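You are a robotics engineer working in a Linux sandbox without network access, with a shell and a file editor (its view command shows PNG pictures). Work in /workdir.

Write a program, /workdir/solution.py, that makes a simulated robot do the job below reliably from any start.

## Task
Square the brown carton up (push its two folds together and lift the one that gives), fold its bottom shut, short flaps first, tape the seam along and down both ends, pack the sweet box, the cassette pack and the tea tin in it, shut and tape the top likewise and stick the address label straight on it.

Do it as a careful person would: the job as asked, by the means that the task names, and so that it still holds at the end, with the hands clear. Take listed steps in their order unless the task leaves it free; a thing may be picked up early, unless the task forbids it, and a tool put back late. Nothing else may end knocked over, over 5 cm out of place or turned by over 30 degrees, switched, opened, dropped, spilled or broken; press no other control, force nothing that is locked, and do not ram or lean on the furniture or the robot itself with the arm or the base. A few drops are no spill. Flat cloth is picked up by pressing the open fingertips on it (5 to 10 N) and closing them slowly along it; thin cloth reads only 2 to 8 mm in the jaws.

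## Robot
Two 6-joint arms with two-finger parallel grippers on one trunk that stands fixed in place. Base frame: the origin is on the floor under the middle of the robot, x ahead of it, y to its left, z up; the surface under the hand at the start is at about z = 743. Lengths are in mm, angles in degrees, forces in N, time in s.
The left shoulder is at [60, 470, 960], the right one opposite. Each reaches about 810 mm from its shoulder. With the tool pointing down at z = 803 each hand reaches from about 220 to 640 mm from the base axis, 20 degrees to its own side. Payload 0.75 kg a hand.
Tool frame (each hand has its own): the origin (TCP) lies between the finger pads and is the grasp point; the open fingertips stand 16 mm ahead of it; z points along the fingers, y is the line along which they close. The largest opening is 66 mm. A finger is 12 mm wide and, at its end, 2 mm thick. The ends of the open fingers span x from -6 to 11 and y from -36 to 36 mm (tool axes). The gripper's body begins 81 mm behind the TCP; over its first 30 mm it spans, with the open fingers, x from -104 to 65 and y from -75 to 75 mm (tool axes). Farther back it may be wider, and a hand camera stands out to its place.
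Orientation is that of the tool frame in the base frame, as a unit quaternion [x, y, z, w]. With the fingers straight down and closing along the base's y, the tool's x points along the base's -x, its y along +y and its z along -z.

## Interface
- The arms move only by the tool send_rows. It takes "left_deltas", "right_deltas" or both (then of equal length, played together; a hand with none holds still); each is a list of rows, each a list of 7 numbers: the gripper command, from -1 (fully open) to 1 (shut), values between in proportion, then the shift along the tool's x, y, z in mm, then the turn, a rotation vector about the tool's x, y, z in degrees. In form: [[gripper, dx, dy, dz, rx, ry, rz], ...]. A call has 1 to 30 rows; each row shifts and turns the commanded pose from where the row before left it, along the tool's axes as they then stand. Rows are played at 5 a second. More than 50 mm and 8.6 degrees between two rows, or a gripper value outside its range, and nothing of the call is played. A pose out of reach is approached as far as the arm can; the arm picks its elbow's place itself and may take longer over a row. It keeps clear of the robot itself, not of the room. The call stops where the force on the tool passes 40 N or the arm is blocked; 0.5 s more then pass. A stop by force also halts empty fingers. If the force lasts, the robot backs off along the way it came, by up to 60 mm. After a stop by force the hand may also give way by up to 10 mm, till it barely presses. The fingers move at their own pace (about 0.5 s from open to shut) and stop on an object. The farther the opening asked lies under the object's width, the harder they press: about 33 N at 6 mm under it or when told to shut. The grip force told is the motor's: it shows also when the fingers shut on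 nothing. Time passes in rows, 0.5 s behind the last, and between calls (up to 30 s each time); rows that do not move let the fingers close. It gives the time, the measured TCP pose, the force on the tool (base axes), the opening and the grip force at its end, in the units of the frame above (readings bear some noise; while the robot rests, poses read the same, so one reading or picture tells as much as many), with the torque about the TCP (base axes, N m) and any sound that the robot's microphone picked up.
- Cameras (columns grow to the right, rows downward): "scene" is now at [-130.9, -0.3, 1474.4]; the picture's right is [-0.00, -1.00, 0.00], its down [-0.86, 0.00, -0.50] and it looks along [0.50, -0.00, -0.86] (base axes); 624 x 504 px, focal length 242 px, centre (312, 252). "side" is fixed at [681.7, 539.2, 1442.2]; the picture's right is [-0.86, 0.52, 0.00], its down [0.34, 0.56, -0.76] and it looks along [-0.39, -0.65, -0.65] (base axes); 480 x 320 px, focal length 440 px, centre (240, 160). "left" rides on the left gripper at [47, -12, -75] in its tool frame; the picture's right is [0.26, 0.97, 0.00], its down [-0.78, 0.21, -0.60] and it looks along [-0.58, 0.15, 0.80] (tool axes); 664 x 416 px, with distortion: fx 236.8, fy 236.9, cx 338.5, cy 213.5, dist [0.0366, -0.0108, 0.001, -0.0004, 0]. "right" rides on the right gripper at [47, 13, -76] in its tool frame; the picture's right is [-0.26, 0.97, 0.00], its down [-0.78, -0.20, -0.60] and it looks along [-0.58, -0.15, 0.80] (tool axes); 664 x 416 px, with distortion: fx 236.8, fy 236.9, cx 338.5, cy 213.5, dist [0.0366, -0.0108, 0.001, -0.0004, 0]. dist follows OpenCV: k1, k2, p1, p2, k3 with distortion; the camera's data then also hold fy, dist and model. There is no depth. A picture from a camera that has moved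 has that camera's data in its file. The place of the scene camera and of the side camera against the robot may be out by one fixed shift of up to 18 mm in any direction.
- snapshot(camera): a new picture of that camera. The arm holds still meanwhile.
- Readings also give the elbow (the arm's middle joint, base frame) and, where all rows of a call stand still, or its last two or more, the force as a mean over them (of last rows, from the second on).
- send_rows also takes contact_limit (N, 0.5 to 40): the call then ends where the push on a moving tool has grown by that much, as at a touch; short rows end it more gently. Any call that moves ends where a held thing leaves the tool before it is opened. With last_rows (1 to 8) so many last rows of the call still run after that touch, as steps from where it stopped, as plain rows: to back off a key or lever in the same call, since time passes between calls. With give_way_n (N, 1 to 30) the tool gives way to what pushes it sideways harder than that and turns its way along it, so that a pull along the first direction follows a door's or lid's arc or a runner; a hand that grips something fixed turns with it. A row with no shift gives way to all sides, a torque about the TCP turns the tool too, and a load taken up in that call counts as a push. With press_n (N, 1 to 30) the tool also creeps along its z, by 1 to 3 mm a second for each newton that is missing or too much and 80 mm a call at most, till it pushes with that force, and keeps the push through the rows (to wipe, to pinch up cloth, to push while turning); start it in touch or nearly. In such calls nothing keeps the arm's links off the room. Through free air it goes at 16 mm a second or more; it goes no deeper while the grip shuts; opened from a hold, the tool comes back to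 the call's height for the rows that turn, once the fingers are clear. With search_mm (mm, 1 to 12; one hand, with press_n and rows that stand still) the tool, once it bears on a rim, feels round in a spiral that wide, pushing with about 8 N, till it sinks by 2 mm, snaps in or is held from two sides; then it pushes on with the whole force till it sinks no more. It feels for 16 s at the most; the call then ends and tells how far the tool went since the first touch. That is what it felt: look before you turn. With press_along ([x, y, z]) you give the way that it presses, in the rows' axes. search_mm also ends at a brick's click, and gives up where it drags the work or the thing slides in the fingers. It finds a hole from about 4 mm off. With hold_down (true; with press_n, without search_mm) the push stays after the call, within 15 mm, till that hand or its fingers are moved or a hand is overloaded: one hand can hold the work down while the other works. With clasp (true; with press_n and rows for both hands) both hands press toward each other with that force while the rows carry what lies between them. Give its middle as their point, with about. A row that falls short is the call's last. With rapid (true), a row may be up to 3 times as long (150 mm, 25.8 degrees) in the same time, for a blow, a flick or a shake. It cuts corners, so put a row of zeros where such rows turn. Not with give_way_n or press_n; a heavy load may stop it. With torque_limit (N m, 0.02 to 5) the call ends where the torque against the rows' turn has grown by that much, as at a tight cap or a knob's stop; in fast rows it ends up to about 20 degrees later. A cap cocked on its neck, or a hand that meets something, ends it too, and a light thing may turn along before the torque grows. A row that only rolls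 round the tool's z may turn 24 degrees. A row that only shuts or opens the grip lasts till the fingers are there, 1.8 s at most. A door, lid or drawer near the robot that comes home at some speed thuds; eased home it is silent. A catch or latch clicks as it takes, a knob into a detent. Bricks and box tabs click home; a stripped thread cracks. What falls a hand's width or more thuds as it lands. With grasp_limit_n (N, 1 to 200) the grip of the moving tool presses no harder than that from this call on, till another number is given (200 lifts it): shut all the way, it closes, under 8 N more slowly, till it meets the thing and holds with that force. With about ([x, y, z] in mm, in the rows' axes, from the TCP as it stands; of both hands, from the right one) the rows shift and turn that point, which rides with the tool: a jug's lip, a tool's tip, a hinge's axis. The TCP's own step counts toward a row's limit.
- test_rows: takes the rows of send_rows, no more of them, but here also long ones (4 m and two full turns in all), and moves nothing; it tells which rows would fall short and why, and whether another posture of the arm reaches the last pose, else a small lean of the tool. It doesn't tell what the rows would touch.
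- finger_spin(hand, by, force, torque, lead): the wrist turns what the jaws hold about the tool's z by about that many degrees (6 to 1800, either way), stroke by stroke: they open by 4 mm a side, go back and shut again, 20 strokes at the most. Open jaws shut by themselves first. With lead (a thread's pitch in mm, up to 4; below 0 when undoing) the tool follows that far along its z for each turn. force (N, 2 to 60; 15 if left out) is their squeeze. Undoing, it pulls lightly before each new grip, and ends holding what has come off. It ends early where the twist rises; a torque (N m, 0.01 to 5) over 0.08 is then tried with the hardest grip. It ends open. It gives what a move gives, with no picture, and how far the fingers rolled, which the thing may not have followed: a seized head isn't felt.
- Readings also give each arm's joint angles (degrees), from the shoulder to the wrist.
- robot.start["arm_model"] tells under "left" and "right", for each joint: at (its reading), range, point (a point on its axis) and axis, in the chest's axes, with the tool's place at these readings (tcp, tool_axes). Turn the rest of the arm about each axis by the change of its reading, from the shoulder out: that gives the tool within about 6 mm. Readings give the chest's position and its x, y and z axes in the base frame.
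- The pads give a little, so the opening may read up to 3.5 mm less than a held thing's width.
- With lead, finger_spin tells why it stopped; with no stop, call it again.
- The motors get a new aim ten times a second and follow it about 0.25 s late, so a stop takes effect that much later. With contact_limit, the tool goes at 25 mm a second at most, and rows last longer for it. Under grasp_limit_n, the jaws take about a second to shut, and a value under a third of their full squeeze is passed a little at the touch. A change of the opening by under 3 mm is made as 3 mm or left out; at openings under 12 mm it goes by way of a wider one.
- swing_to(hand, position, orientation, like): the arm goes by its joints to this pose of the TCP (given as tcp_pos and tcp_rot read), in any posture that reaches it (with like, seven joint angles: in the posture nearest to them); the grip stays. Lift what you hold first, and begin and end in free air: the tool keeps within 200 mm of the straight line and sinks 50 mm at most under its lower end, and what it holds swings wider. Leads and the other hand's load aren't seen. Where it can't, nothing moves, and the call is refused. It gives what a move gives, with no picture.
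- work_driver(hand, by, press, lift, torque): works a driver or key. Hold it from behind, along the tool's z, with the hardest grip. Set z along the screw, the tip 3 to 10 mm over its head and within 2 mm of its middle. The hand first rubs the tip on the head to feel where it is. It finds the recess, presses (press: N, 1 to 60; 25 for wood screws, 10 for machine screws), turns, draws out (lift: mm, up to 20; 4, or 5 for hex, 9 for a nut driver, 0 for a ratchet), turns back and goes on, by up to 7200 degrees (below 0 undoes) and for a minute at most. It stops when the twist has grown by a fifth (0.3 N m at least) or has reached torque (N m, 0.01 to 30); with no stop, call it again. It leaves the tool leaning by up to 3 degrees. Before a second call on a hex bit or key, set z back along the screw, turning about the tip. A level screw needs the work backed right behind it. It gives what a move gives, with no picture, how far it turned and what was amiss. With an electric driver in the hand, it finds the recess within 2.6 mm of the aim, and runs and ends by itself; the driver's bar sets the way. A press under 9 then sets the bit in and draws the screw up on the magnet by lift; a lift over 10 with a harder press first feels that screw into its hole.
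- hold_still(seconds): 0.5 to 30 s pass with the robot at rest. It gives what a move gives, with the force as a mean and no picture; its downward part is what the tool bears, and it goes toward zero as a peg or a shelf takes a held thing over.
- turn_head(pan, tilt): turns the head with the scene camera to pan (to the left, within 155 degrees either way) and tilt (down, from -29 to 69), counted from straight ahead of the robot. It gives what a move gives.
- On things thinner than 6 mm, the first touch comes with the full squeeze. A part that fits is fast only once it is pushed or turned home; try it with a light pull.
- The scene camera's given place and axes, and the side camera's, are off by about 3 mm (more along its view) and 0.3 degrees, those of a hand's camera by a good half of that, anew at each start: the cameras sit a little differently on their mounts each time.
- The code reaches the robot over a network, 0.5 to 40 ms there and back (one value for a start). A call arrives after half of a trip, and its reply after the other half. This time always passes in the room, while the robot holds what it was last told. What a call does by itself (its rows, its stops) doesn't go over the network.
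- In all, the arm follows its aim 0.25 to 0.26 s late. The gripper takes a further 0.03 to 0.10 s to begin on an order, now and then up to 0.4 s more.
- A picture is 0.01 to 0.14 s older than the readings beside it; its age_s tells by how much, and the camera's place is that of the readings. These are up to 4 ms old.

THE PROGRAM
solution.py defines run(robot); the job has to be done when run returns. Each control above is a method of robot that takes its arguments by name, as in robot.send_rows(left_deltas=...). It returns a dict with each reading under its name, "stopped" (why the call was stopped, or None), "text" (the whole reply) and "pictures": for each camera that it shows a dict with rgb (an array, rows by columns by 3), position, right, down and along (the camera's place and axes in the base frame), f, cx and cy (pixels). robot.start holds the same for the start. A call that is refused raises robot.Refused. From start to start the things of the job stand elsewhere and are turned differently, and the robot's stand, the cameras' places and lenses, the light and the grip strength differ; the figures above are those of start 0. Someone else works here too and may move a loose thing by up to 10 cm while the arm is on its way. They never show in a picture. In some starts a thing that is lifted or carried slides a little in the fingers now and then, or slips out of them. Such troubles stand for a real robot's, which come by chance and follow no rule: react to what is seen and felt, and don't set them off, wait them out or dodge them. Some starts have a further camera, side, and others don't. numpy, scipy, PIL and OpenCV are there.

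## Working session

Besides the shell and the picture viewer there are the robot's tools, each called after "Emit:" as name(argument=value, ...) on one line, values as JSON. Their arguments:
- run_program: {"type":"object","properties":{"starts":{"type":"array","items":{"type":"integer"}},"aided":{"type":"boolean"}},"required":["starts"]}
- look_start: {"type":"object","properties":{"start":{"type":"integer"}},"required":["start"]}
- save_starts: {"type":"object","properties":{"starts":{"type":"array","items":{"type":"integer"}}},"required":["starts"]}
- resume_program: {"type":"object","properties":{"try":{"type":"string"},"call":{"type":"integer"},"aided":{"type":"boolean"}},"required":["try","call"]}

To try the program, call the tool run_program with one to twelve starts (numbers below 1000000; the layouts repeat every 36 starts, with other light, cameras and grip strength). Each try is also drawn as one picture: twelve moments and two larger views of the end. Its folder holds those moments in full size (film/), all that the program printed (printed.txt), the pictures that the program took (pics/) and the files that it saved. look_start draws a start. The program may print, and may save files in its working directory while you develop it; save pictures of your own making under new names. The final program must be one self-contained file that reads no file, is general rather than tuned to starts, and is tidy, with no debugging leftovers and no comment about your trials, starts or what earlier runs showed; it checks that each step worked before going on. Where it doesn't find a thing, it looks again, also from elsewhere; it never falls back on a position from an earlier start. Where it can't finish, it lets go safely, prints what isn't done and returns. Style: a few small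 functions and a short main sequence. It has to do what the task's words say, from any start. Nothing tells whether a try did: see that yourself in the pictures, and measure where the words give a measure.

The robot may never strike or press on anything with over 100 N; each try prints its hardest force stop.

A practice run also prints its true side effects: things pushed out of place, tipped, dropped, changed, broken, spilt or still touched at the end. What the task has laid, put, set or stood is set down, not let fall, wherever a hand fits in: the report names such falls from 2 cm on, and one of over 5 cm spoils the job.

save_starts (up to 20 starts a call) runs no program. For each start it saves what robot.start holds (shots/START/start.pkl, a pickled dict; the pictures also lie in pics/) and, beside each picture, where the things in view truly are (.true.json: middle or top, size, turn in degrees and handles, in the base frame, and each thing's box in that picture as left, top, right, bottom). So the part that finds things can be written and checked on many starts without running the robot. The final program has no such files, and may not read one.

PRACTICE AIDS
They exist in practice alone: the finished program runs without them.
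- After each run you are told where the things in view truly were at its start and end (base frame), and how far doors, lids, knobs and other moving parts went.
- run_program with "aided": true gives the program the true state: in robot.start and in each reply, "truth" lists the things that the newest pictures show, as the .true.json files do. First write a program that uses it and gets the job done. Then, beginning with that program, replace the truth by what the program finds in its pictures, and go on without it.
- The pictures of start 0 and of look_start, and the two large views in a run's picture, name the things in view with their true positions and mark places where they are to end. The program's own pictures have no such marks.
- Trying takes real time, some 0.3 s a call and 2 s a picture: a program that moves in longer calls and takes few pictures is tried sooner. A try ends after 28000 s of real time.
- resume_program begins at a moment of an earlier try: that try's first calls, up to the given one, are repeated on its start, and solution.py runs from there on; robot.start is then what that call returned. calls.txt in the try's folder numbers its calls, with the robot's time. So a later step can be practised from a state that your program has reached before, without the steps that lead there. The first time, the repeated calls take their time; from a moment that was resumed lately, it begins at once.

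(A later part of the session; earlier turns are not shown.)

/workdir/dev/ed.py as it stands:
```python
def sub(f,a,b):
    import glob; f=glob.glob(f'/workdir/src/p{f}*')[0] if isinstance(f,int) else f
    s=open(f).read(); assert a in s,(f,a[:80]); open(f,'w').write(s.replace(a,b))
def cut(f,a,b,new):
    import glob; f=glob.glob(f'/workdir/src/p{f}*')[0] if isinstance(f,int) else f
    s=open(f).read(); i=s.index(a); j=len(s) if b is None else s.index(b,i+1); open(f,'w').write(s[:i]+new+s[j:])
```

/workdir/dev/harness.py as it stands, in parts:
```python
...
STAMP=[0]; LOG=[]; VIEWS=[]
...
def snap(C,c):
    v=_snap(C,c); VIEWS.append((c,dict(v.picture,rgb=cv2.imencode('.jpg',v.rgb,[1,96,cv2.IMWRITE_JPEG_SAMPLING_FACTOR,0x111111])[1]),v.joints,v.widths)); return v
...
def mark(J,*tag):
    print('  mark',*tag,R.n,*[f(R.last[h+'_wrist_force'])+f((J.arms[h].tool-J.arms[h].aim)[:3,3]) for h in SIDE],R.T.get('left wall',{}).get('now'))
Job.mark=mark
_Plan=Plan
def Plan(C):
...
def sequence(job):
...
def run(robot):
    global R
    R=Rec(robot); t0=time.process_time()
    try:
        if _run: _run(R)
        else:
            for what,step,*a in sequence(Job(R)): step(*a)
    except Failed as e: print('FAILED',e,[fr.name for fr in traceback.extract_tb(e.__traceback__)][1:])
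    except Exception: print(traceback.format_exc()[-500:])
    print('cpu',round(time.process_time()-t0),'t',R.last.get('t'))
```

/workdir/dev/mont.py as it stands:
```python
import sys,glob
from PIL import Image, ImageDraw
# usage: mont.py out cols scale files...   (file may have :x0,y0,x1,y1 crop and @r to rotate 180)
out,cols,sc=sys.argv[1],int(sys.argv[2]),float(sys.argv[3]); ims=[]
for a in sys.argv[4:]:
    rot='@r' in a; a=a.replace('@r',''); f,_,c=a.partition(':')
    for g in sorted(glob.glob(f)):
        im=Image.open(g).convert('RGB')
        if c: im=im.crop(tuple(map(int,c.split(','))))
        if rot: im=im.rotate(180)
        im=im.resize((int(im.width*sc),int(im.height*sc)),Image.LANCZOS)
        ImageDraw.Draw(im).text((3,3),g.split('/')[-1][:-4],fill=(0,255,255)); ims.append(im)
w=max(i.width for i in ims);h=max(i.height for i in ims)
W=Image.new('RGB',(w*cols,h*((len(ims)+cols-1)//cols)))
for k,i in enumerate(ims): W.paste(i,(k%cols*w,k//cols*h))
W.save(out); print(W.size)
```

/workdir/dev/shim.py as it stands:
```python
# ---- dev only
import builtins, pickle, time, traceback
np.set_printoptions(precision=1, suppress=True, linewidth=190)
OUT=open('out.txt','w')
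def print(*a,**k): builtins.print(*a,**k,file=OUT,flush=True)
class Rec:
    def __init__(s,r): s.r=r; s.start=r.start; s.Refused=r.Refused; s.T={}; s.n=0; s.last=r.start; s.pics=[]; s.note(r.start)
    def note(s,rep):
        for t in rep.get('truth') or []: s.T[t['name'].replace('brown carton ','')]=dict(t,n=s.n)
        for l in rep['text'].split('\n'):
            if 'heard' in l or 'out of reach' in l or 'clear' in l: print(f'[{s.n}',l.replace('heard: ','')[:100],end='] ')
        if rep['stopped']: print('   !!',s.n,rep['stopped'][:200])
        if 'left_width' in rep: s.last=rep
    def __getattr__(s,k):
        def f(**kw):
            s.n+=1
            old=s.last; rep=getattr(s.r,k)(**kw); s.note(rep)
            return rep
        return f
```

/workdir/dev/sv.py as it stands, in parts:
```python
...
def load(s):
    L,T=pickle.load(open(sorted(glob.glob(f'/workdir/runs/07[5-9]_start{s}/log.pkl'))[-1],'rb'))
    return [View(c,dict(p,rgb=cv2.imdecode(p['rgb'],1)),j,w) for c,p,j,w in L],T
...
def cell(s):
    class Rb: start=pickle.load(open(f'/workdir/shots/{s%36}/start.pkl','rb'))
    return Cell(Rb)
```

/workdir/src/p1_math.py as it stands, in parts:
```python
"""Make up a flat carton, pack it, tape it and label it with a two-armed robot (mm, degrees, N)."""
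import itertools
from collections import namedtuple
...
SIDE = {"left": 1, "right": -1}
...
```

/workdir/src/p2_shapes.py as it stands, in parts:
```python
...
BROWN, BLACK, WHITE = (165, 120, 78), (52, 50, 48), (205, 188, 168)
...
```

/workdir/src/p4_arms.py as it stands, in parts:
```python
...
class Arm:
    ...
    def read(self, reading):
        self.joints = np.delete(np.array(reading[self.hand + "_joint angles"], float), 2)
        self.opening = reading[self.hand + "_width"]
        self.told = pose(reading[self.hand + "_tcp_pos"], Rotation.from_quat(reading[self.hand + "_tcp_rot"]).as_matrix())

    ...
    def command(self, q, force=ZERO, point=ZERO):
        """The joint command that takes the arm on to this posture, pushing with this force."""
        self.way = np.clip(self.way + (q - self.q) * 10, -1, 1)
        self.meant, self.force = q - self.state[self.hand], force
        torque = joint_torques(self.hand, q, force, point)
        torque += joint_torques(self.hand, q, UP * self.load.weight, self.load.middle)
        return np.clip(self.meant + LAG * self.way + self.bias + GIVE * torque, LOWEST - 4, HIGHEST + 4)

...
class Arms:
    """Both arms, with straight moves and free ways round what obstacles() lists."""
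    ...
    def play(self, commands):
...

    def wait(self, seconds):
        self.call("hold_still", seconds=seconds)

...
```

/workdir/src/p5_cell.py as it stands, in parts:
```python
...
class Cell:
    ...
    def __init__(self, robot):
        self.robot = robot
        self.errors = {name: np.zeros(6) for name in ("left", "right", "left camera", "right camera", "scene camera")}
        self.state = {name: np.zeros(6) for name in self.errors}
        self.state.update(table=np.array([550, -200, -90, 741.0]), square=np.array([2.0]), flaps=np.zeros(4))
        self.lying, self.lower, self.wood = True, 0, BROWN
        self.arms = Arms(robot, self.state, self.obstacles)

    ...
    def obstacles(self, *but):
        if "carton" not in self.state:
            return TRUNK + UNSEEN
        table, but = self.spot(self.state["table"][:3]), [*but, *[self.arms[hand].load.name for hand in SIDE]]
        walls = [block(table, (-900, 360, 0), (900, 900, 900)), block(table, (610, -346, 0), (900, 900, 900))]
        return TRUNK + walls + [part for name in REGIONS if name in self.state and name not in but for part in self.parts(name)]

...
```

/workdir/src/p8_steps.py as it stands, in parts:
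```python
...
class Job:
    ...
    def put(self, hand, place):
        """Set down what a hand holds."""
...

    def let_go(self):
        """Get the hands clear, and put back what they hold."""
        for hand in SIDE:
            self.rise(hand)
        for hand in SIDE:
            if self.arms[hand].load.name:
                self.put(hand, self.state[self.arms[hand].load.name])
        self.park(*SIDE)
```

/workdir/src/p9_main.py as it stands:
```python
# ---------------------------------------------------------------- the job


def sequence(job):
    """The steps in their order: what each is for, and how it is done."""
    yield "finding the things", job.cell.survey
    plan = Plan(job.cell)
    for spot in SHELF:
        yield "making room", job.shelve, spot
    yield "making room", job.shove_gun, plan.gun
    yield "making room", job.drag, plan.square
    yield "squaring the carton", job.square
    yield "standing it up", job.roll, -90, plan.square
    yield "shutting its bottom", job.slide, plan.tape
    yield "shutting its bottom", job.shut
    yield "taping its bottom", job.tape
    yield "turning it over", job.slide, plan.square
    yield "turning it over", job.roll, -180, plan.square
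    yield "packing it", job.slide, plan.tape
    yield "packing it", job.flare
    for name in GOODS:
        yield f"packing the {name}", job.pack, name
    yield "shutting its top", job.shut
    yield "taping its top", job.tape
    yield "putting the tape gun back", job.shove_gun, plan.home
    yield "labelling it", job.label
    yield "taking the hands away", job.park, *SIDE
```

Emit:
run_program(starts=[2,16,27], aided=true)

```text
start 2: the program ran to its end; ended at 237 s after 130 calls; force stops 0; side effects: pc tea is still touched; pc sweet is still touched; pc tapes is still touched; picture: runs/076_start2/film.png
truly, at the start (base frame, mm): brown carton middle [364.0, -140.0, 750.0], turned -97.0 degrees; sweet box middle [420.0, 98.0, 766.0], turned -176.0 degrees; brown carton inside top [317.0, -134.0, 827.0], turned -97.0 degrees; cassette pack middle [440.0, 243.0, 783.0], turned 135.0 degrees; tea tin middle [568.0, 80.0, 783.0], turned 169.0 degrees; address label middle [572.0, 196.0, 823.0], turned -77.0 degrees; brown carton left wall middle [368.0, -105.0, 757.0], turned to 2.0 degrees (shut 90.0, open 0.0); brown carton left bottom flap middle [282.0, -94.0, 757.0], turned to 0.0 degrees (shut 90.0, open 0.0); brown carton front bottom flap middle [273.0, -128.0, 750.0], turned to 0.0 degrees (shut 90.0, open 0.0); brown carton left top flap middle [455.0, -116.0, 757.0], turned to 0.0 degrees (shut 90.0, open 0.0); brown carton front top flap middle [454.0, -151.0, 750.0], turned to 0.0 degrees (shut 90.0, open 0.0); brown carton back wall middle [345.0, -288.0, 759.0], turned to 178.0 degrees (shut 90.0, open 0.0); brown carton back bottom flap middle [254.0, -277.0, 759.0], turned to 0.0 degrees (shut 90.0, open 0.0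); brown carton back top flap middle [435.0, -300.0, 759.0], turned to 0.0 degrees (shut 90.0, open 0.0); label feeder middle [609.0, 204.0, 786.0], turned -77.0 degrees; brown carton leaflet middle [739.0, -161.0, 881.0], turned -107.0 degrees
truly, at the end (base frame, mm): brown carton middle [355.0, -162.0, 750.0], turned -99.0 degrees; sweet box middle [-52.0, 0.0, 851.0], turned -180.0 degrees; brown carton inside top [308.0, -155.0, 827.0], turned -99.0 degrees; cassette pack middle [74.0, -84.0, 868.0], turned -180.0 degrees; tea tin middle [69.0, 74.0, 868.0], turned -131.0 degrees; address label middle [572.0, 196.0, 823.0], turned -77.0 degrees; brown carton back wall middle [356.0, -158.0, 904.0], turned to 88.4 degrees (shut 90.0, open 0.0); brown carton back top flap middle [446.0, -172.0, 904.0], turned to 0.0 degrees (shut 90.0, open 0.0); brown carton back bottom flap middle [265.0, -144.0, 904.0], turned to 0.0 degrees (shut 90.0, open 0.0); brown carton left wall middle [372.0, -50.0, 827.0], turned to 91.6 degrees (shut 90.0, open 0.0); brown carton left bottom flap middle [286.0, -36.0, 827.0], turned to -0.0 degrees (shut 90.0, open 0.0); brown carton left top flap middle [459.0, -63.0, 827.0], turned to -0.0 degrees (shut 90.0, open 0.0); brown carton right bottom flap middle [252.0, -257.0, 827.0], turned to -0.0 degrees (shut 90.0, open 0.0); brown carton front top flap middle [445.0, -176.0, 750.0], turned to 0.4 degrees (shut 90.0, open 0.0); brown carton front bottom flap middle [265.0, -148.0, 750.0], turned to 0.0 degrees (shut 90.0, open 0.0); label feeder middle [609.0, 204.0, 786.0], turned -77.0 degrees
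truly, parts that move: brown carton left wall turns from 90 (shut) to 0 (open) degrees: 2 at the start, 2 to 135 on the way, 91.6 at the end; brown carton left bottom flap turns from 90 (shut) to 0 (open) degrees: 0 at the start, 0 to 0 on the way, -0 at the end; brown carton front bottom flap turns from 90 (shut) to 0 (open) degrees: 0 at the start, 0 to 0 on the way, 0 at the end; brown carton left top flap turns from 90 (shut) to 0 (open) degrees: 0 at the start, 0 to 0 on the way, -0 at the end; brown carton front top flap turns from 90 (shut) to 0 (open) degrees: 0 at the start, 0 to 0.4 on the way, 0.4 at the end; brown carton back wall turns from 90 (shut) to 0 (open) degrees: 178 at the start, 45 to 178 on the way, 88.4 at the end; brown carton back bottom flap turns from 90 (shut) to 0 (open) degrees: 0 at the start, 0 to 0 on the way, 0 at the end; brown carton back top flap turns from 90 (shut) to 0 (open) degrees: 0 at the start, 0 to 0 on the way, 0 at the end

start 16: the program ran to its end; ended at 227 s after 139 calls; force stops 1, the hardest at 49 N; side effects: pc tea is still touched; pc sweet is still touched; pc tapes is still touched; picture: runs/076_start16/film.png
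truly, at the start (base frame, mm): brown carton middle [408.0, -167.0, 745.0], turned -87.0 degrees; sweet box middle [375.0, 65.0, 762.0], turned 169.0 degrees; brown carton inside top [361.0, -170.0, 822.0], turned -87.0 degrees; cassette pack middle [509.0, 180.0, 779.0], turned -112.0 degrees; tea tin middle [345.0, 160.0, 779.0], turned 25.0 degrees; address label middle [615.0, 27.0, 819.0], turned -95.0 degrees; brown carton left bottom flap middle [319.0, -137.0, 752.0], turned to 0.0 degrees (shut 90.0, open 0.0); brown carton front bottom flap middle [317.0, -172.0, 745.0], turned to 0.0 degrees (shut 90.0, open 0.0); brown carton left wall middle [406.0, -132.0, 752.0], turned to 2.0 degrees (shut 90.0, open 0.0); brown carton back bottom flap middle [324.0, -322.0, 755.0], turned to 0.0 degrees (shut 90.0, open 0.0); brown carton left top flap middle [494.0, -128.0, 752.0], turned to 0.0 degrees (shut 90.0, open 0.0); brown carton back wall middle [416.0, -317.0, 755.0], turned to 178.0 degrees (shut 90.0, open 0.0); label feeder middle [653.0, 23.0, 781.0], turned -95.0 degrees; brown carton front top flap middle [499.0, -163.0, 745.0], turned to 0.0 degrees (shut 90.0, open 0.0)
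truly, at the end (base frame, mm): brown carton middle [388.0, -144.0, 745.0], turned -87.0 degrees; sweet box middle [-52.0, 2.0, 851.0], turned 1.0 degrees; brown carton inside top [341.0, -146.0, 822.0], turned -87.0 degrees; cassette pack middle [67.0, -84.0, 868.0], turned 180.0 degrees; tea tin middle [67.0, 76.0, 868.0], turned 25.0 degrees; address label middle [615.0, 27.0, 819.0], turned -95.0 degrees; brown carton left wall middle [387.0, -109.0, 752.0], turned to 2.0 degrees (shut 90.0, open 0.0); brown carton back wall middle [395.0, -294.0, 755.0], turned to 178.0 degrees (shut 90.0, open 0.0); brown carton left top flap middle [474.0, -105.0, 752.0], turned to 0.0 degrees (shut 90.0, open 0.0); brown carton left bottom flap middle [299.0, -113.0, 752.0], turned to 0.0 degrees (shut 90.0, open 0.0); brown carton back bottom flap middle [304.0, -298.0, 755.0], turned to 0.0 degrees (shut 90.0, open 0.0); brown carton back top flap middle [487.0, -289.0, 755.0], turned to 0.0 degrees (shut 90.0, open 0.0); red tape gun middle [432.0, -526.0, 773.0], turned 0.0 degrees; brown carton front top flap middle [479.0, -140.0, 745.0], turned to 0.0 degrees (shut 90.0, open 0.0); brown carton front bottom flap middle [297.0, -148.0, 745.0], turned to 0.0 degrees (shut 90.0, open 0.0); label feeder middle [653.0, 23.0, 781.0], turned -95.0 degrees
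truly, parts that move: brown carton left bottom flap turns from 90 (shut) to 0 (open) degrees: 0 at the start, 0 to 0 on the way, 0 at the end; brown carton front bottom flap turns from 90 (shut) to 0 (open) degrees: 0 at the start, 0 to 0 on the way, 0 at the end; brown carton left wall turns from 90 (shut) to 0 (open) degrees: 2 at the start, 2 to 2 on the way, 2 at the end; brown carton back bottom flap turns from 90 (shut) to 0 (open) degrees: 0 at the start, 0 to 0 on the way, 0 at the end; brown carton left top flap turns from 90 (shut) to 0 (open) degrees: 0 at the start, 0 to 0 on the way, 0 at the end; brown carton back wall turns from 90 (shut) to 0 (open) degrees: 178 at the start, 178 to 178 on the way, 178 at the end; brown carton front top flap turns from 90 (shut) to 0 (open) degrees: 0 at the start, 0 to 0 on the way, 0 at the end; brown carton back top flap turns from 90 (shut) to 0 (open) degrees: 0 at the start, 0 to 0 on the way, 0 at the end

start 27: the program ran to its end; ended at 186 s after 98 calls; force stops 0; side effects: pc tea is still touched; pc tapes is still touched; pc sweet was dropped, not set down; sweet box was let fall 7 cm into its place; picture: runs/076_start27/film.png
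truly, at the start (base frame, mm): brown carton middle [483.0, -235.0, 741.0], turned -55.0 degrees; sweet box middle [462.0, 60.0, 757.0], turned 52.0 degrees; brown carton inside top [445.0, -262.0, 818.0], turned -55.0 degrees; cassette pack middle [313.0, 37.0, 774.0], turned 5.0 degrees; tea tin middle [427.0, 192.0, 774.0], turned 27.0 degrees; address label middle [602.0, 33.0, 814.0], turned -60.0 degrees; brown carton left bottom flap middle [391.0, -256.0, 748.0], turned to 0.0 degrees (shut 90.0, open 0.0); brown carton front bottom flap middle [408.0, -287.0, 741.0], turned to 0.0 degrees (shut 90.0, open 0.0); brown carton left wall middle [463.0, -206.0, 748.0], turned to 2.0 degrees (shut 90.0, open 0.0); brown carton left top flap middle [535.0, -156.0, 748.0], turned to 0.0 degrees (shut 90.0, open 0.0); brown carton front top flap middle [559.0, -183.0, 741.0], turned to 0.0 degrees (shut 90.0, open 0.0); brown carton back bottom flap middle [493.0, -410.0, 750.0], turned to 0.0 degrees (shut 90.0, open 0.0); brown carton back wall middle [569.0, -358.0, 750.0], turned to 178.0 degrees (shut 90.0, open 0.0); brown carton back top flap middle [644.0, -306.0, 750.0], turned to 0.0 degrees (shut 90.0, open 0.0); label feeder middle [635.0, 52.0, 777.0], turned -60.0 degrees
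truly, at the end (base frame, mm): brown carton middle [483.0, -235.0, 741.0], turned -55.0 degrees; sweet box middle [462.0, 59.0, 757.0], turned 53.0 degrees; brown carton inside top [445.0, -262.0, 818.0], turned -55.0 degrees; cassette pack middle [65.0, -89.0, 868.0], turned -179.0 degrees; tea tin middle [67.0, 75.0, 868.0], turned 27.0 degrees; address label middle [602.0, 33.0, 814.0], turned -60.0 degrees; label feeder middle [635.0, 52.0, 777.0], turned -60.0 degrees; brown carton left top flap middle [535.0, -156.0, 748.0], turned to 0.0 degrees (shut 90.0, open 0.0); brown carton front top flap middle [559.0, -183.0, 741.0], turned to 0.0 degrees (shut 90.0, open 0.0); brown carton left wall middle [463.0, -206.0, 748.0], turned to 2.0 degrees (shut 90.0, open 0.0); brown carton left bottom flap middle [391.0, -256.0, 748.0], turned to 0.0 degrees (shut 90.0, open 0.0); brown carton back bottom flap middle [493.0, -410.0, 750.0], turned to 0.0 degrees (shut 90.0, open 0.0); brown carton front bottom flap middle [408.0, -287.0, 741.0], turned to 0.0 degrees (shut 90.0, open 0.0); brown carton right bottom flap middle [517.0, -437.0, 744.0], turned to -0.0 degrees (shut 90.0, open 0.0); brown carton back top flap middle [644.0, -306.0, 750.0], turned to 0.0 degrees (shut 90.0, open 0.0); brown carton back wall middle [569.0, -358.0, 750.0], turned to 178.0 degrees (shut 90.0, open 0.0)
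truly, parts that move: brown carton left bottom flap turns from 90 (shut) to 0 (open) degrees: 0 at the start, 0 to 0 on the way, 0 at the end; brown carton front bottom flap turns from 90 (shut) to 0 (open) degrees: 0 at the start, 0 to 0 on the way, 0 at the end; brown carton left wall turns from 90 (shut) to 0 (open) degrees: 2 at the start, 2 to 2 on the way, 2 at the end; brown carton left top flap turns from 90 (shut) to 0 (open) degrees: 0 at the start, 0 to 0 on the way, 0 at the end; brown carton front top flap turns from 90 (shut) to 0 (open) degrees: 0 at the start, 0 to 0 on the way, 0 at the end; brown carton back bottom flap turns from 90 (shut) to 0 (open) degrees: 0 at the start, 0 to 0 on the way, 0 at the end; brown carton back wall turns from 90 (shut) to 0 (open) degrees: 178 at the start, 178 to 178 on the way, 178 at the end; brown carton back top flap turns from 90 (shut) to 0 (open) degrees: 0 at the start, 0 to 0 on the way, 0 at the end
```

```bash
cd /workdir && cat > outs <<'EOF'
#!/bin/bash
cd /workdir; N=${1:-$(ls -dt runs/* | head -1 | xargs basename | cut -c1-3)}
for d in $(ls -dv runs/${N}_*); do echo "== $(basename $d)"; cat $d/out.txt | cut -c1-${W:-400}; done; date
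EOF
chmod +x outs; ./outs
```

```text
== 076_start2
0:survey@0  dz (2.0) swee(-49 -59 90) cass(-8 -10 -15) tape(-7 0 -5)
 plan g11(430 -507 20) s6(365 -143 -97) t8(410 -110 -40)
1:shelve@50   o2 casse (440 243 135) err (-8 -10 -15 0) 
  o3 casse (440 243 135) 
  o6 casse (74 -84 0) 
2:shelve@72   o7 tea t (568 80 0) 
  o8 held tea t err (-5 -1 -2) 6
  o10 tea t (69 74 0) 
3:shelve@90   o11 sweet (420 98 4) err (-49 -59 90 0) 
  o12 sweet (420 98 4) 
  o13 held sweet err (-2 -3 -6) 7
  o14 held sweet err (-1 -2 -6) 7
  o15 sweet (-52 0 0) 
4:shove_gun@110   o16 tape  (437 -507 25) err (-7 0 -5 0) 
5:drag@112 6:square@112   o17 carto (2) (0 0 0 0) (364 -140 -97) 
  mark start 121 (6 9 3)(-1 0 -2) (-2 -16 1)(2 -1 0) 25.7
  o18 carto (92) (0 0 0 0) (355 -162 -99) err (-3) (0 0 0 0) (9 22 2 0) 
cpu 26 t 236.6
== 076_start16
0:survey@0  dz (-0.4) swee(-5 -19 -19) feed(-4 -1 -17)
 plan g7(432 -524 -1) s6(386 -139 -90) t8(410 -110 -40)
1:shelve@50   o2 casse (509 180 68) 
  o5 casse (67 -85 0) 
2:shelve@68   o6 tea t (345 160 0) 
  o9 tea t (68 76 0) 
3:shelve@86   o10 sweet (375 65 169) err (-5 -19 -19 0) 
  o11 sweet (375 65 169) 
  o14 sweet (-52 2 1) 
4:shove_gun@108   o15 tape  (379 -502 -1) 
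  o16 tape  (379 -502 -1) 
  o17 tape  (432 -526 0) 
5:drag@122   o18 carto (2) (0 0 0 0) (408 -167 -87) 
  o19 carto (2) (0 0 0 0) (388 -144 -87) 
6:square@132   o20 carto (2) (0 0 0 0) (388 -144 -87) 
   !! 139 stopped in row 11 (right hand): the force on the tool passed its limit at 49 N (the readings are from after the stop); the commanded pose is now the measured one
FAILED stopped in row 11 (right hand): the force on the tool passed its limit at 49 N (the readings are from after the stop); the commanded pose is now the measured one ['square', 'follow', 'move', 'play', 'call']
cpu 26 t 227.0
== 076_start27
0:survey@0  dz (1.2) swee(-17 14 -21)
 plan g12(601 -631 44) s5(409 -135 -90) t8(410 -110 -40)
1:shelve@50   o2 casse (313 37 185) 
  o5 casse (65 -89 1) 
2:shelve@70   o6 tea t (427 192 0) 
  o9 tea t (67 75 0) 
3:shelve@88   o10 sweet (462 60 52) err (-17 14 -21 0) 
  o11 sweet (462 60 52) 
   !! 98 stopped in row 10 (left hand): the held thing left the tool; the commanded pose is now the measured one
FAILED stopped in row 10 (left hand): the held thing left the tool; the commanded pose is now the measured one ['shelve', 'pick', 'rise', 'swing', 'play', 'call']
cpu 31 t 186.1
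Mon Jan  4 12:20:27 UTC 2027
```

```bash
cd /workdir && tail -n 8 runs/076_start16/calls.txt | cut -c1-200; tail -n 5 runs/076_start27/calls.txt | cut -c1-200; ls runs/076_start27/film runs/076_start27/pics | tail -30 | tr '\n' ' '; python3 dev/mont.py v/a.png 3 0.8 $(ls runs/076_start27/pics/*left.png | tail -n 1) $(ls runs/076_start27/film/* | tail -n 2) $(ls runs/076_start2/pics/*left.png | tail -n 6 | head -n 3) $(ls runs/076_start16/film/* | tail -n 3)
```

```text
132 215.1 s snapshot
133 216.5 s send_rows
134 220.9 s send_rows
135 223.6 s send_rows
136 223.6 s snapshot
137 223.7 s snapshot
138 223.7 s snapshot
139 227.0 s send_rows
94 179.1 s snapshot
95 179.1 s snapshot
96 181.5 s send_rows
97 183.1 s send_rows
98 186.1 s send_rows
081_scene.json 081_scene.png 085_scene.json 085_scene.png 086_left.json 086_left.png 090_scene.json 090_scene.png 091_left.json 091_left.png 095_left.json 095_left.png 096_scene.json 096_scene.png 098_left.json 098_left.png 099_scene.json 099_scene.png 103_scene.json 103_scene.png 104_left.json 104_left.png 107_scene.json 107_scene.png 108_left.json 108_left.png 110_scene.json 110_scene.png 111_left.json 111_left.png (1593, 996)
```

View /workdir/v/a.png

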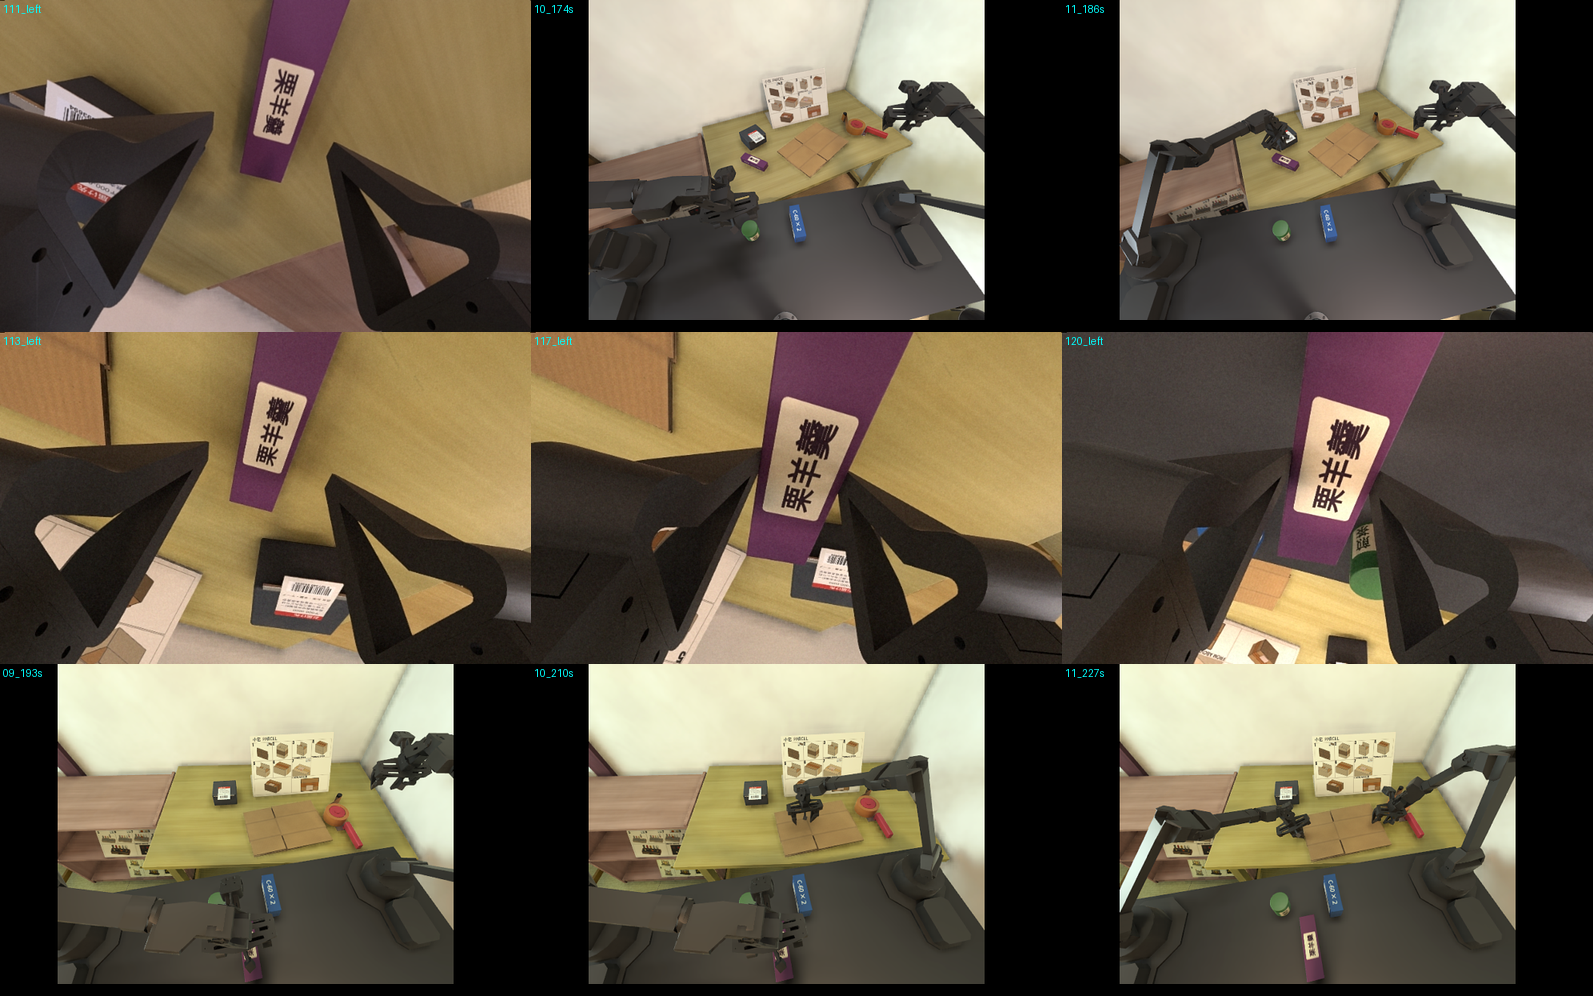

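```bash
cd /workdir && python3 - <<'EOF'
exec(open('dev/ed.py').read())
sub(5,'if "carton" not in self.state:','if self.wood is None:')
sub(5,'True, 0, BROWN','True, 0, None')
open('src/p9_main.py','a').write('''

def attempt(job, step, *arguments):
    """Try a step a few times, getting the hands clear after each failure. Gives what went wrong last, if it never worked."""
    for _ in range(4):
        try:
            return step(*arguments)
        except Failed as failure:
            trouble = str(failure)
            job.let_go()
    return trouble


def run(robot):
    job = Job(robot)
    for purpose, *step in sequence(job):
        trouble = attempt(job, *step)
        if trouble:
            print(f"Not done: {purpose}, and all that follows it ({trouble}).")
            return
''')
cut(8,'    def let_go',None,'''    def let_go(self):
        """Get the hands clear and put back what they hold, as far as that goes."""
        def put_back(hand):
            if self.arms[hand].load.name:
                self.put(hand, self.state[self.arms[hand].load.name])

        for action, hand in itertools.product((self.arms.ease, self.rise, put_back, self.park), SIDE):
            with contextlib.suppress(Failed):
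                action(hand)
''')
sub(1,'import itertools','import contextlib\nimport itertools')
sub(4,'    def wait(','''    def ease(self, hand):
        """Stop pushing."""
        arm = self[hand]
        self.play({hand: [(arm.command(arm.joints + self.state[hand]), arm.width)]})

    def wait(''')
sub('dev/harness.py',"    print('cpu'","    R.snapshot(camera='scene'); 'side' in robot.start['pictures'] and R.snapshot(camera='side'); R.turn_head(pan=150,tilt=0)\n    print('cpu'")
sub('dev/harness.py',"_Plan=Plan",'''_lg=Job.let_go
def let_go(J):
    import sys; e=sys.exc_info()[1]; print('FAILED',str(e)[:70],*[fr.name for fr in traceback.extract_tb(e.__traceback__)][1:4]); J.cell.snap('scene'); FAILS.append(0)
    if len(FAILS)>MAXF: raise KeyError('too many failures')
    _lg(J)
Job.let_go=let_go; FAILS=[]
_fo=Arms.follow
def follow(A,paths,**legs):
    for k,v in legs.items():
        _fo(A,paths,**{k:v})
        if STAMP[0] in MARK: mark(J,k)
        if STAMP[0] in FILM: R.snapshot(camera='side' if SIDECAM else 'scene')
Arms.follow=follow
_Plan=Plan''')
sub('dev/harness.py',"    global R\n","    global R,SIDECAM\n    try: robot.snapshot(camera='side'); SIDECAM=True\n    except Exception: SIDECAM=False\n")
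sub('dev/harness.py',"'side' in robot.start['pictures'] and","SIDECAM and")
sub('dev/harness.py',"R=Rec(robot);","R=Rec(robot); R.n=int(SIDECAM);")
sub('dev/shim.py',"rep['stopped'][:200])","rep['stopped'][:85],rep.get('left_wrist_force'),rep.get('right_wrist_force'))")
sub('mk',"CK='',","CK='',MARK='',FILM='',MAXF=3,")
sub('mk',"\\nCK=None","\\nMARK,FILM,MAXF=[{o['MARK']}],[{o['FILM']}],{o['MAXF']}\\nCK=None")
EOF
./mk TRUTH=2 STOP=11 MARK=6
```

```text
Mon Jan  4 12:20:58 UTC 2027
```

Emit:
run_program(starts=[2,16,27], aided=true)

```text
start 2: the program ran to its end; ended at 265 s after 150 calls; force stops 0; side effects: pc sweet is still touched; pc tapes is still touched; tea tin was let fall 3 cm into its place; picture: runs/077_start2/film.png
truly, at the start (base frame, mm): brown carton middle [364.0, -140.0, 750.0], turned -97.0 degrees; sweet box middle [420.0, 98.0, 766.0], turned -176.0 degrees; brown carton inside top [317.0, -134.0, 827.0], turned -97.0 degrees; cassette pack middle [440.0, 243.0, 783.0], turned 135.0 degrees; tea tin middle [568.0, 80.0, 783.0], turned 169.0 degrees; address label middle [572.0, 196.0, 823.0], turned -77.0 degrees; brown carton left wall middle [368.0, -105.0, 757.0], turned to 2.0 degrees (shut 90.0, open 0.0); brown carton left bottom flap middle [282.0, -94.0, 757.0], turned to 0.0 degrees (shut 90.0, open 0.0); brown carton front bottom flap middle [273.0, -128.0, 750.0], turned to 0.0 degrees (shut 90.0, open 0.0); brown carton left top flap middle [455.0, -116.0, 757.0], turned to 0.0 degrees (shut 90.0, open 0.0); brown carton front top flap middle [454.0, -151.0, 750.0], turned to 0.0 degrees (shut 90.0, open 0.0); brown carton back wall middle [345.0, -288.0, 759.0], turned to 178.0 degrees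 (shut 90.0, open 0.0); brown carton back bottom flap middle [254.0, -277.0, 759.0], turned to 0.0 degrees (shut 90.0, open 0.0); brown carton back top flap middle [435.0, -300.0, 759.0], turned to 0.0 degrees (shut 90.0, open 0.0); label feeder middle [609.0, 204.0, 786.0], turned -77.0 degrees; brown carton leaflet middle [739.0, -161.0, 881.0], turned -107.0 degrees
truly, at the end (base frame, mm): brown carton middle [364.0, -140.0, 750.0], turned -97.0 degrees; sweet box middle [73.0, 76.0, 851.0], turned 29.0 degrees; cassette pack middle [73.0, -85.0, 868.0], turned -180.0 degrees; tea tin middle [554.0, 117.0, 775.0], turned -141.0 degrees; address label middle [572.0, 196.0, 823.0], turned -77.0 degrees; label feeder middle [609.0, 205.0, 786.0], turned -77.0 degrees; brown carton left top flap middle [455.0, -116.0, 757.0], turned to 0.0 degrees (shut 90.0, open 0.0); red tape gun middle [437.0, -507.0, 777.0], turned 25.0 degrees; brown carton left wall middle [368.0, -105.0, 757.0], turned to 2.0 degrees (shut 90.0, open 0.0); brown carton front top flap middle [454.0, -151.0, 750.0], turned to 0.0 degrees (shut 90.0, open 0.0); brown carton leaflet middle [739.0, -161.0, 881.0], turned -107.0 degrees; brown carton right top flap middle [427.0, -334.0, 753.0], turned to -0.0 degrees (shut 90.0, open 0.0); brown carton back wall middle [345.0, -288.0, 759.0], turned to 178.0 degrees (shut 90.0, open 0.0); brown carton left bottom flap middle [282.0, -94.0, 757.0], turned to 0.0 degrees (shut 90.0, open 0.0); brown carton back bottom flap middle [254.0, -277.0, 759.0], turned to 0.0 degrees (shut 90.0, open 0.0); brown carton back top flap middle [435.0, -300.0, 759.0], turned to 0.0 degrees (shut 90.0, open 0.0)
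truly, parts that move: brown carton left wall turns from 90 (shut) to 0 (open) degrees: 2 at the start, 2 to 2 on the way, 2 at the end; brown carton left bottom flap turns from 90 (shut) to 0 (open) degrees: 0 at the start, 0 to 0 on the way, 0 at the end; brown carton front bottom flap turns from 90 (shut) to 0 (open) degrees: 0 at the start, 0 to 0 on the way, 0 at the end; brown carton left top flap turns from 90 (shut) to 0 (open) degrees: 0 at the start, 0 to 0 on the way, 0 at the end; brown carton front top flap turns from 90 (shut) to 0 (open) degrees: 0 at the start, 0 to 0 on the way, 0 at the end; brown carton back wall turns from 90 (shut) to 0 (open) degrees: 178 at the start, 178 to 178 on the way, 178 at the end; brown carton back bottom flap turns from 90 (shut) to 0 (open) degrees: 0 at the start, 0 to 0 on the way, 0 at the end; brown carton back top flap turns from 90 (shut) to 0 (open) degrees: 0 at the start, 0 to 0 on the way, 0 at the end

start 16: the program ran to its end; ended at 480 s after 283 calls; force stops 1, the hardest at 44 N; side effects: pc gun is still touched; pc tea is still touched; pc sweet is still touched; pc tapes is still touched; picture: runs/077_start16/film.png
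truly, at the start (base frame, mm): brown carton middle [408.0, -167.0, 745.0], turned -87.0 degrees; sweet box middle [375.0, 65.0, 762.0], turned 169.0 degrees; brown carton inside top [361.0, -170.0, 822.0], turned -87.0 degrees; cassette pack middle [509.0, 180.0, 779.0], turned -112.0 degrees; tea tin middle [345.0, 160.0, 779.0], turned 25.0 degrees; address label middle [615.0, 27.0, 819.0], turned -95.0 degrees; brown carton left bottom flap middle [319.0, -137.0, 752.0], turned to 0.0 degrees (shut 90.0, open 0.0); brown carton front bottom flap middle [317.0, -172.0, 745.0], turned to 0.0 degrees (shut 90.0, open 0.0); brown carton left wall middle [406.0, -132.0, 752.0], turned to 2.0 degrees (shut 90.0, open 0.0); brown carton back bottom flap middle [324.0, -322.0, 755.0], turned to 0.0 degrees (shut 90.0, open 0.0); brown carton left top flap middle [494.0, -128.0, 752.0], turned to 0.0 degrees (shut 90.0, open 0.0); brown carton back wall middle [416.0, -317.0, 755.0], turned to 178.0 degrees (shut 90.0, open 0.0); label feeder middle [653.0, 23.0, 781.0], turned -95.0 degrees; brown carton front top flap middle [499.0, -163.0, 745.0], turned to 0.0 degrees (shut 90.0, open 0.0)
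truly, at the end (base frame, mm): brown carton middle [402.0, -14.0, 873.0], turned -63.0 degrees; sweet box middle [-57.0, 3.0, 851.0], turned 1.0 degrees; cassette pack middle [67.0, -84.0, 868.0], turned 180.0 degrees; tea tin middle [67.0, 76.0, 868.0], turned 25.0 degrees; red tape gun middle [438.0, -544.0, 880.0], turned -5.0 degrees; brown carton leaflet middle [714.0, -341.0, 876.0], turned -94.0 degrees; brown carton left bottom flap middle [420.0, 118.0, 960.0], turned to -1.4 degrees (shut 90.0, open 0.0)
truly, parts that move: brown carton left bottom flap turns from 90 (shut) to 0 (open) degrees: 0 at the start, -1.5 to 2.6 on the way, -1.4 at the end; brown carton front bottom flap turns from 90 (shut) to 0 (open) degrees: 0 at the start, -1 to 11 on the way, 1.4 at the end; brown carton left wall turns from 90 (shut) to 0 (open) degrees: 2 at the start, 2 to 135 on the way, 86.9 at the end; brown carton back bottom flap turns from 90 (shut) to 0 (open) degrees: 0 at the start, -0.8 to 0.4 on the way, 0.4 at the end; brown carton left top flap turns from 90 (shut) to 0 (open) degrees: 0 at the start, 0 to 0 on the way, 0 at the end; brown carton back wall turns from 90 (shut) to 0 (open) degrees: 178 at the start, 45 to 178 on the way, 93.1 at the end; brown carton front top flap turns from 90 (shut) to 0 (open) degrees: 0 at the start, -3.8 to 0.8 on the way, -0.7 at the end; brown carton back top flap turns from 90 (shut) to 0 (open) degrees: 0 at the start, 0 to 10.9 on the way, 0.3 at the end

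start 27: the program ran to its end; ended at 378 s after 230 calls; force stops 0; side effects: pc tea is still touched; pc sweet is still touched; pc tapes is still touched; picture: runs/077_start27/film.png
truly, at the start (base frame, mm): brown carton middle [483.0, -235.0, 741.0], turned -55.0 degrees; sweet box middle [462.0, 60.0, 757.0], turned 52.0 degrees; brown carton inside top [445.0, -262.0, 818.0], turned -55.0 degrees; cassette pack middle [313.0, 37.0, 774.0], turned 5.0 degrees; tea tin middle [427.0, 192.0, 774.0], turned 27.0 degrees; address label middle [602.0, 33.0, 814.0], turned -60.0 degrees; brown carton left bottom flap middle [391.0, -256.0, 748.0], turned to 0.0 degrees (shut 90.0, open 0.0); brown carton front bottom flap middle [408.0, -287.0, 741.0], turned to 0.0 degrees (shut 90.0, open 0.0); brown carton left wall middle [463.0, -206.0, 748.0], turned to 2.0 degrees (shut 90.0, open 0.0); brown carton left top flap middle [535.0, -156.0, 748.0], turned to 0.0 degrees (shut 90.0, open 0.0); brown carton front top flap middle [559.0, -183.0, 741.0], turned to 0.0 degrees (shut 90.0, open 0.0); brown carton back bottom flap middle [493.0, -410.0, 750.0], turned to 0.0 degrees (shut 90.0, open 0.0); brown carton back wall middle [569.0, -358.0, 750.0], turned to 178.0 degrees (shut 90.0, open 0.0); brown carton back top flap middle [644.0, -306.0, 750.0], turned to 0.0 degrees (shut 90.0, open 0.0); label feeder middle [635.0, 52.0, 777.0], turned -60.0 degrees
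truly, at the end (base frame, mm): brown carton middle [366.0, -162.0, 868.0], turned 26.0 degrees; brown carton inside top [332.0, -93.0, 915.0], turned 26.0 degrees; cassette pack middle [70.0, -85.0, 868.0], turned 0.0 degrees; tea tin middle [66.0, 74.0, 868.0], turned 27.0 degrees; address label middle [602.0, 33.0, 814.0], turned -60.0 degrees; brown carton front bottom flap middle [366.0, -163.0, 960.0], turned to -1.5 degrees (shut 90.0, open 0.0); brown carton left bottom flap middle [272.0, -134.0, 956.0], turned to 1.4 degrees (shut 90.0, open 0.0); brown carton left wall middle [271.0, -133.0, 868.0], turned to 58.3 degrees (shut 90.0, open 0.0); red tape gun middle [602.0, -633.0, 768.0], turned 45.0 degrees; brown carton front top flap middle [366.0, -163.0, 777.0], turned to -0.6 degrees (shut 90.0, open 0.0)
truly, parts that move: brown carton left bottom flap turns from 90 (shut) to 0 (open) degrees: 0 at the start, 0 to 4.6 on the way, 1.4 at the end; brown carton front bottom flap turns from 90 (shut) to 0 (open) degrees: 0 at the start, -1.5 to 0.2 on the way, -1.5 at the end; brown carton left wall turns from 90 (shut) to 0 (open) degrees: 2 at the start, 2 to 135 on the way, 58.3 at the end; brown carton left top flap turns from 90 (shut) to 0 (open) degrees: 0 at the start, 0 to 0.7 on the way, 0.7 at the end; brown carton front top flap turns from 90 (shut) to 0 (open) degrees: 0 at the start, -0.6 to 3.2 on the way, -0.6 at the end; brown carton back bottom flap turns from 90 (shut) to 0 (open) degrees: 0 at the start, -1 to 0.5 on the way, 0.5 at the end; brown carton back wall turns from 90 (shut) to 0 (open) degrees: 178 at the start, 45 to 178 on the way, 121.7 at the end; brown carton back top flap turns from 90 (shut) to 0 (open) degrees: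 0 at the start, 0 to 1.5 on the way, 1.5 at the end
```

```bash
cd /workdir && ./outs
```

```text
== 077_start2
0:survey@1  dz (0.4) tape(-7 -4 0) leaf(-3 -5 0)
 plan g11(430 -511 25) s6(364 -143 -98) t8(410 -110 -40)
1:shelve@51    !! 59 stopped in row 8 (left hand): the held thing left the tool; the commanded pose is now [-0.3, -0.6, -1.2] [-1.4, -0.3, -1.8]
FAILED stopped in row 8 (left hand): the held thing left the tool; the comman shelve pick rise
2:shelve@86    !! 94 stopped in row 8 (left hand): the held thing left the tool; the commanded pose is now [-0.6, 1.0, -1.3] [-1.0, 0.4, -1.6]
FAILED stopped in row 8 (left hand): the held thing left the tool; the comman shelve pick rise
3:shelve@121   o12 tea t (544 129 0) err (24 -49 0 0) 
FAILED the tea tin is not in the hand shelve pick feel
  o14 tea t (550 121 0) err (-6 8 0 0) 
FAILED the tea tin is not in the hand shelve pick feel
ception, another exception occurred:

Traceback (most recent call last):
  File "solution.py", line 1623, in run
    if _run: _run(R)
             ~~~~^^^
  File "solution.py", line 1489, in run
    trouble = attempt(job, *step)
  File "solution.py", line 1482, in attempt
    job.let_go()
    ~~~~~~~~~~^^
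  File "solution.py", line 1586, in let_go
    if len(FAILS)>MAXF: raise KeyError('too many failures')
                        ^^^^^^^^^^^^^^^^^^^^^^^^^^^^^^^^^^^
KeyError: 'too many failures'

cpu 30 t 264.9
== 077_start16
0:survey@1  dz (0.7) tape(4 4 0)
 plan g7(433 -523 -1) s6(410 -141 -90) t8(410 -110 -40)
1:shelve@51 2:shelve@69 3:shelve@87   o12 held sweet err (-6 -4 -5) 7
  o13 sweet (-57 3 1) err (7 -3 -1 1) 
4:shove_gun@106 5:drag@120 6:square@130   mark touch 137 (-7 12 6)(1 6 -3) (-16 -18 24)(1 -15 1) 2.0
   !! 138 stopped in row 2 (right hand): the force on the tool passed its limit at 44 N (the re [1.9, -2.6, -0.5] [0.3, 0.6, 7.2]
FAILED stopped in row 2 (right hand): the force on the tool passed its limit  square follow follow
  o20 carto (2) (0 0 0 0) (404 -159 -85) err (0) (0 0 0 0) (6 14 -3 0) 
  mark touch 156 (-6 10 5)(0 2 -2) (0 0 2)(1 -2 2) 2.0
  mark pop 157 (-7 26 0)(-4 -3 1) (1 -16 -3)(-1 0 -2) 6.9
  mark start 158 (3 9 2)(-5 -5 -2) (1 -14 0)(2 -2 0) 24.1
  mark start 158 (3 9 2)(-5 -5 -2) (1 -14 0)(2 -2 0) 24.1
  mark lift 159 (0 2 -1)(-5 -4 -1) (-4 -7 9)(2 2 5) 85.7
  mark press 160 (0 1 -2)(-5 -5 -1) (-5 -5 13)(0 1 0) 87.1
  mark leave 161 (3 -4 -1)(1 -4 1) (-3 -4 13)(0 1 0) 87.0
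  mark over 162 (4 -3 -2)(1 -4 1) (-4 -2 28)(-3 3 7) 135.0
  mark back 164 (4 -5 -3)(0 -3 0) (0 1 -1)(0 0 -6) 91.6
  o22 carto (92) (0 0 0 0) (405 -189 -84) err (-3) (0 0 0 0) (-1 30 -1 0) 
7:roll@167   o24 carto (84) (0 0 0 0) (407 -144 -86) err (7) (0 0 0 0) (3 3 -4 0) 
8:slide@183 9:shut@198   o28 carto (42) (-0 0 0 1) (423 -54 -7) err (42) (0 88 88 87) (-10 -57 -33 0) 
10:tape@218   o30 tape  (433 -537 -4) err (1 11 4 0) 
  o31 held tape  err (25 -3 -26) 6
FAILED the right hand does not get at the carton tape approach reach
  o35 held tape  err (24 -5 -24) 6
FAILED the right hand does not get at the carton tape approach reach
  o39 held tape  err (21 -4 -23) 6
FAILED the right hand does not get at the carton tape approach reach
ception, another exception occurred:

Traceback (most recent call last):
  File "solution.py", line 1623, in run
    if _run: _run(R)
             ~~~~^^^
  File "solution.py", line 1489, in run
    trouble = attempt(job, *step)
  File "solution.py", line 1482, in attempt
    job.let_go()
    ~~~~~~~~~~^^
  File "solution.py", line 1586, in let_go
    if len(FAILS)>MAXF: raise KeyError('too many failures')
                        ^^^^^^^^^^^^^^^^^^^^^^^^^^^^^^^^^^^
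KeyError: 'too many failures'

cpu 32 t 480.1
== 077_start27
0:survey@1  dz (1.7)
 plan g12(602 -630 44) s4(410 -134 -90) t8(410 -110 -40)
1:shelve@51 2:shelve@69 3:shelve@87 4:shove_gun@104 5:drag@106   o16 carto (2) (0 0 0 0) (394 -141 -64) err (0) (0 0 0 0) (16 7 -26 0) 
  o18 carto (2) (0 0 0 0) (394 -141 -65) err (0) (0 0 0 0) (16 6 -25 0) 
  o20 carto (2) (0 0 0 0) (394 -140 -64) err (0) (0 0 0 0) (16 6 -26 0) 
  o22 carto (2) (0 0 0 0) (394 -140 -64) err (0) (0 0 0 0) (16 5 -26 0) 
6:square@142   mark touch 149 (-3 6 2)(-1 3 -3) (4 0 -1)(2 -1 6) 2.0
  mark pop 150 (-12 24 1)(-3 1 2) (10 -17 -2)(2 1 4) 8.0
  mark start 151 (-3 6 1)(-4 -1 -1) (11 -11 2)(1 -1 3) 24.5
  mark start 151 (-3 6 1)(-4 -1 -1) (11 -11 2)(1 -1 3) 24.5
  mark lift 152 (0 1 0)(-2 -3 1) (2 -2 3)(-4 5 9) 90.2
  mark press 153 (-1 0 -1)(-2 -2 -1) (-3 -5 6)(-3 0 0) 86.1
  mark leave 154 (1 -4 -3)(-2 -2 7) (-3 -4 7)(-2 0 -1) 86.0
  mark over 155 (2 -3 -2)(-2 -1 8) (-3 -2 20)(-6 6 8) 135.0
  mark back 157 (2 -5 -3)(-2 -1 8) (0 1 -3)(-2 0 3) 91.4
  o24 carto (91) (0 0 0 0) (402 -168 -65) err (-2) (0 0 0 0) (-8 28 0 0) 
7:roll@160   o26 carto (85) (0 0 0 0) (408 -138 -86) err (7) (0 0 0 0) (2 4 -4 0) 
8:slide@175 9:shut@190   o30 carto (55) (-2 0 0 5) (376 -90 28) err (33) (2 88 88 83) (35 -23 -67 0) 
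FAILED the left hand does not get at the carton shut approach reach
FAILED the left hand does not get at the carton shut approach reach
FAILED the left hand does not get at the carton shut approach reach
FAILED the left hand does not get at the carton shut approach reach
ception, another exception occurred:

Traceback (most recent call last):
  File "solution.py", line 1623, in run
    if _run: _run(R)
             ~~~~^^^
  File "solution.py", line 1489, in run
    trouble = attempt(job, *step)
  File "solution.py", line 1482, in attempt
    job.let_go()
    ~~~~~~~~~~^^
  File "solution.py", line 1586, in let_go
    if len(FAILS)>MAXF: raise KeyError('too many failures')
                        ^^^^^^^^^^^^^^^^^^^^^^^^^^^^^^^^^^^
KeyError: 'too many failures'

cpu 38 t 378.1
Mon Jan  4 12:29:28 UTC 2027
```

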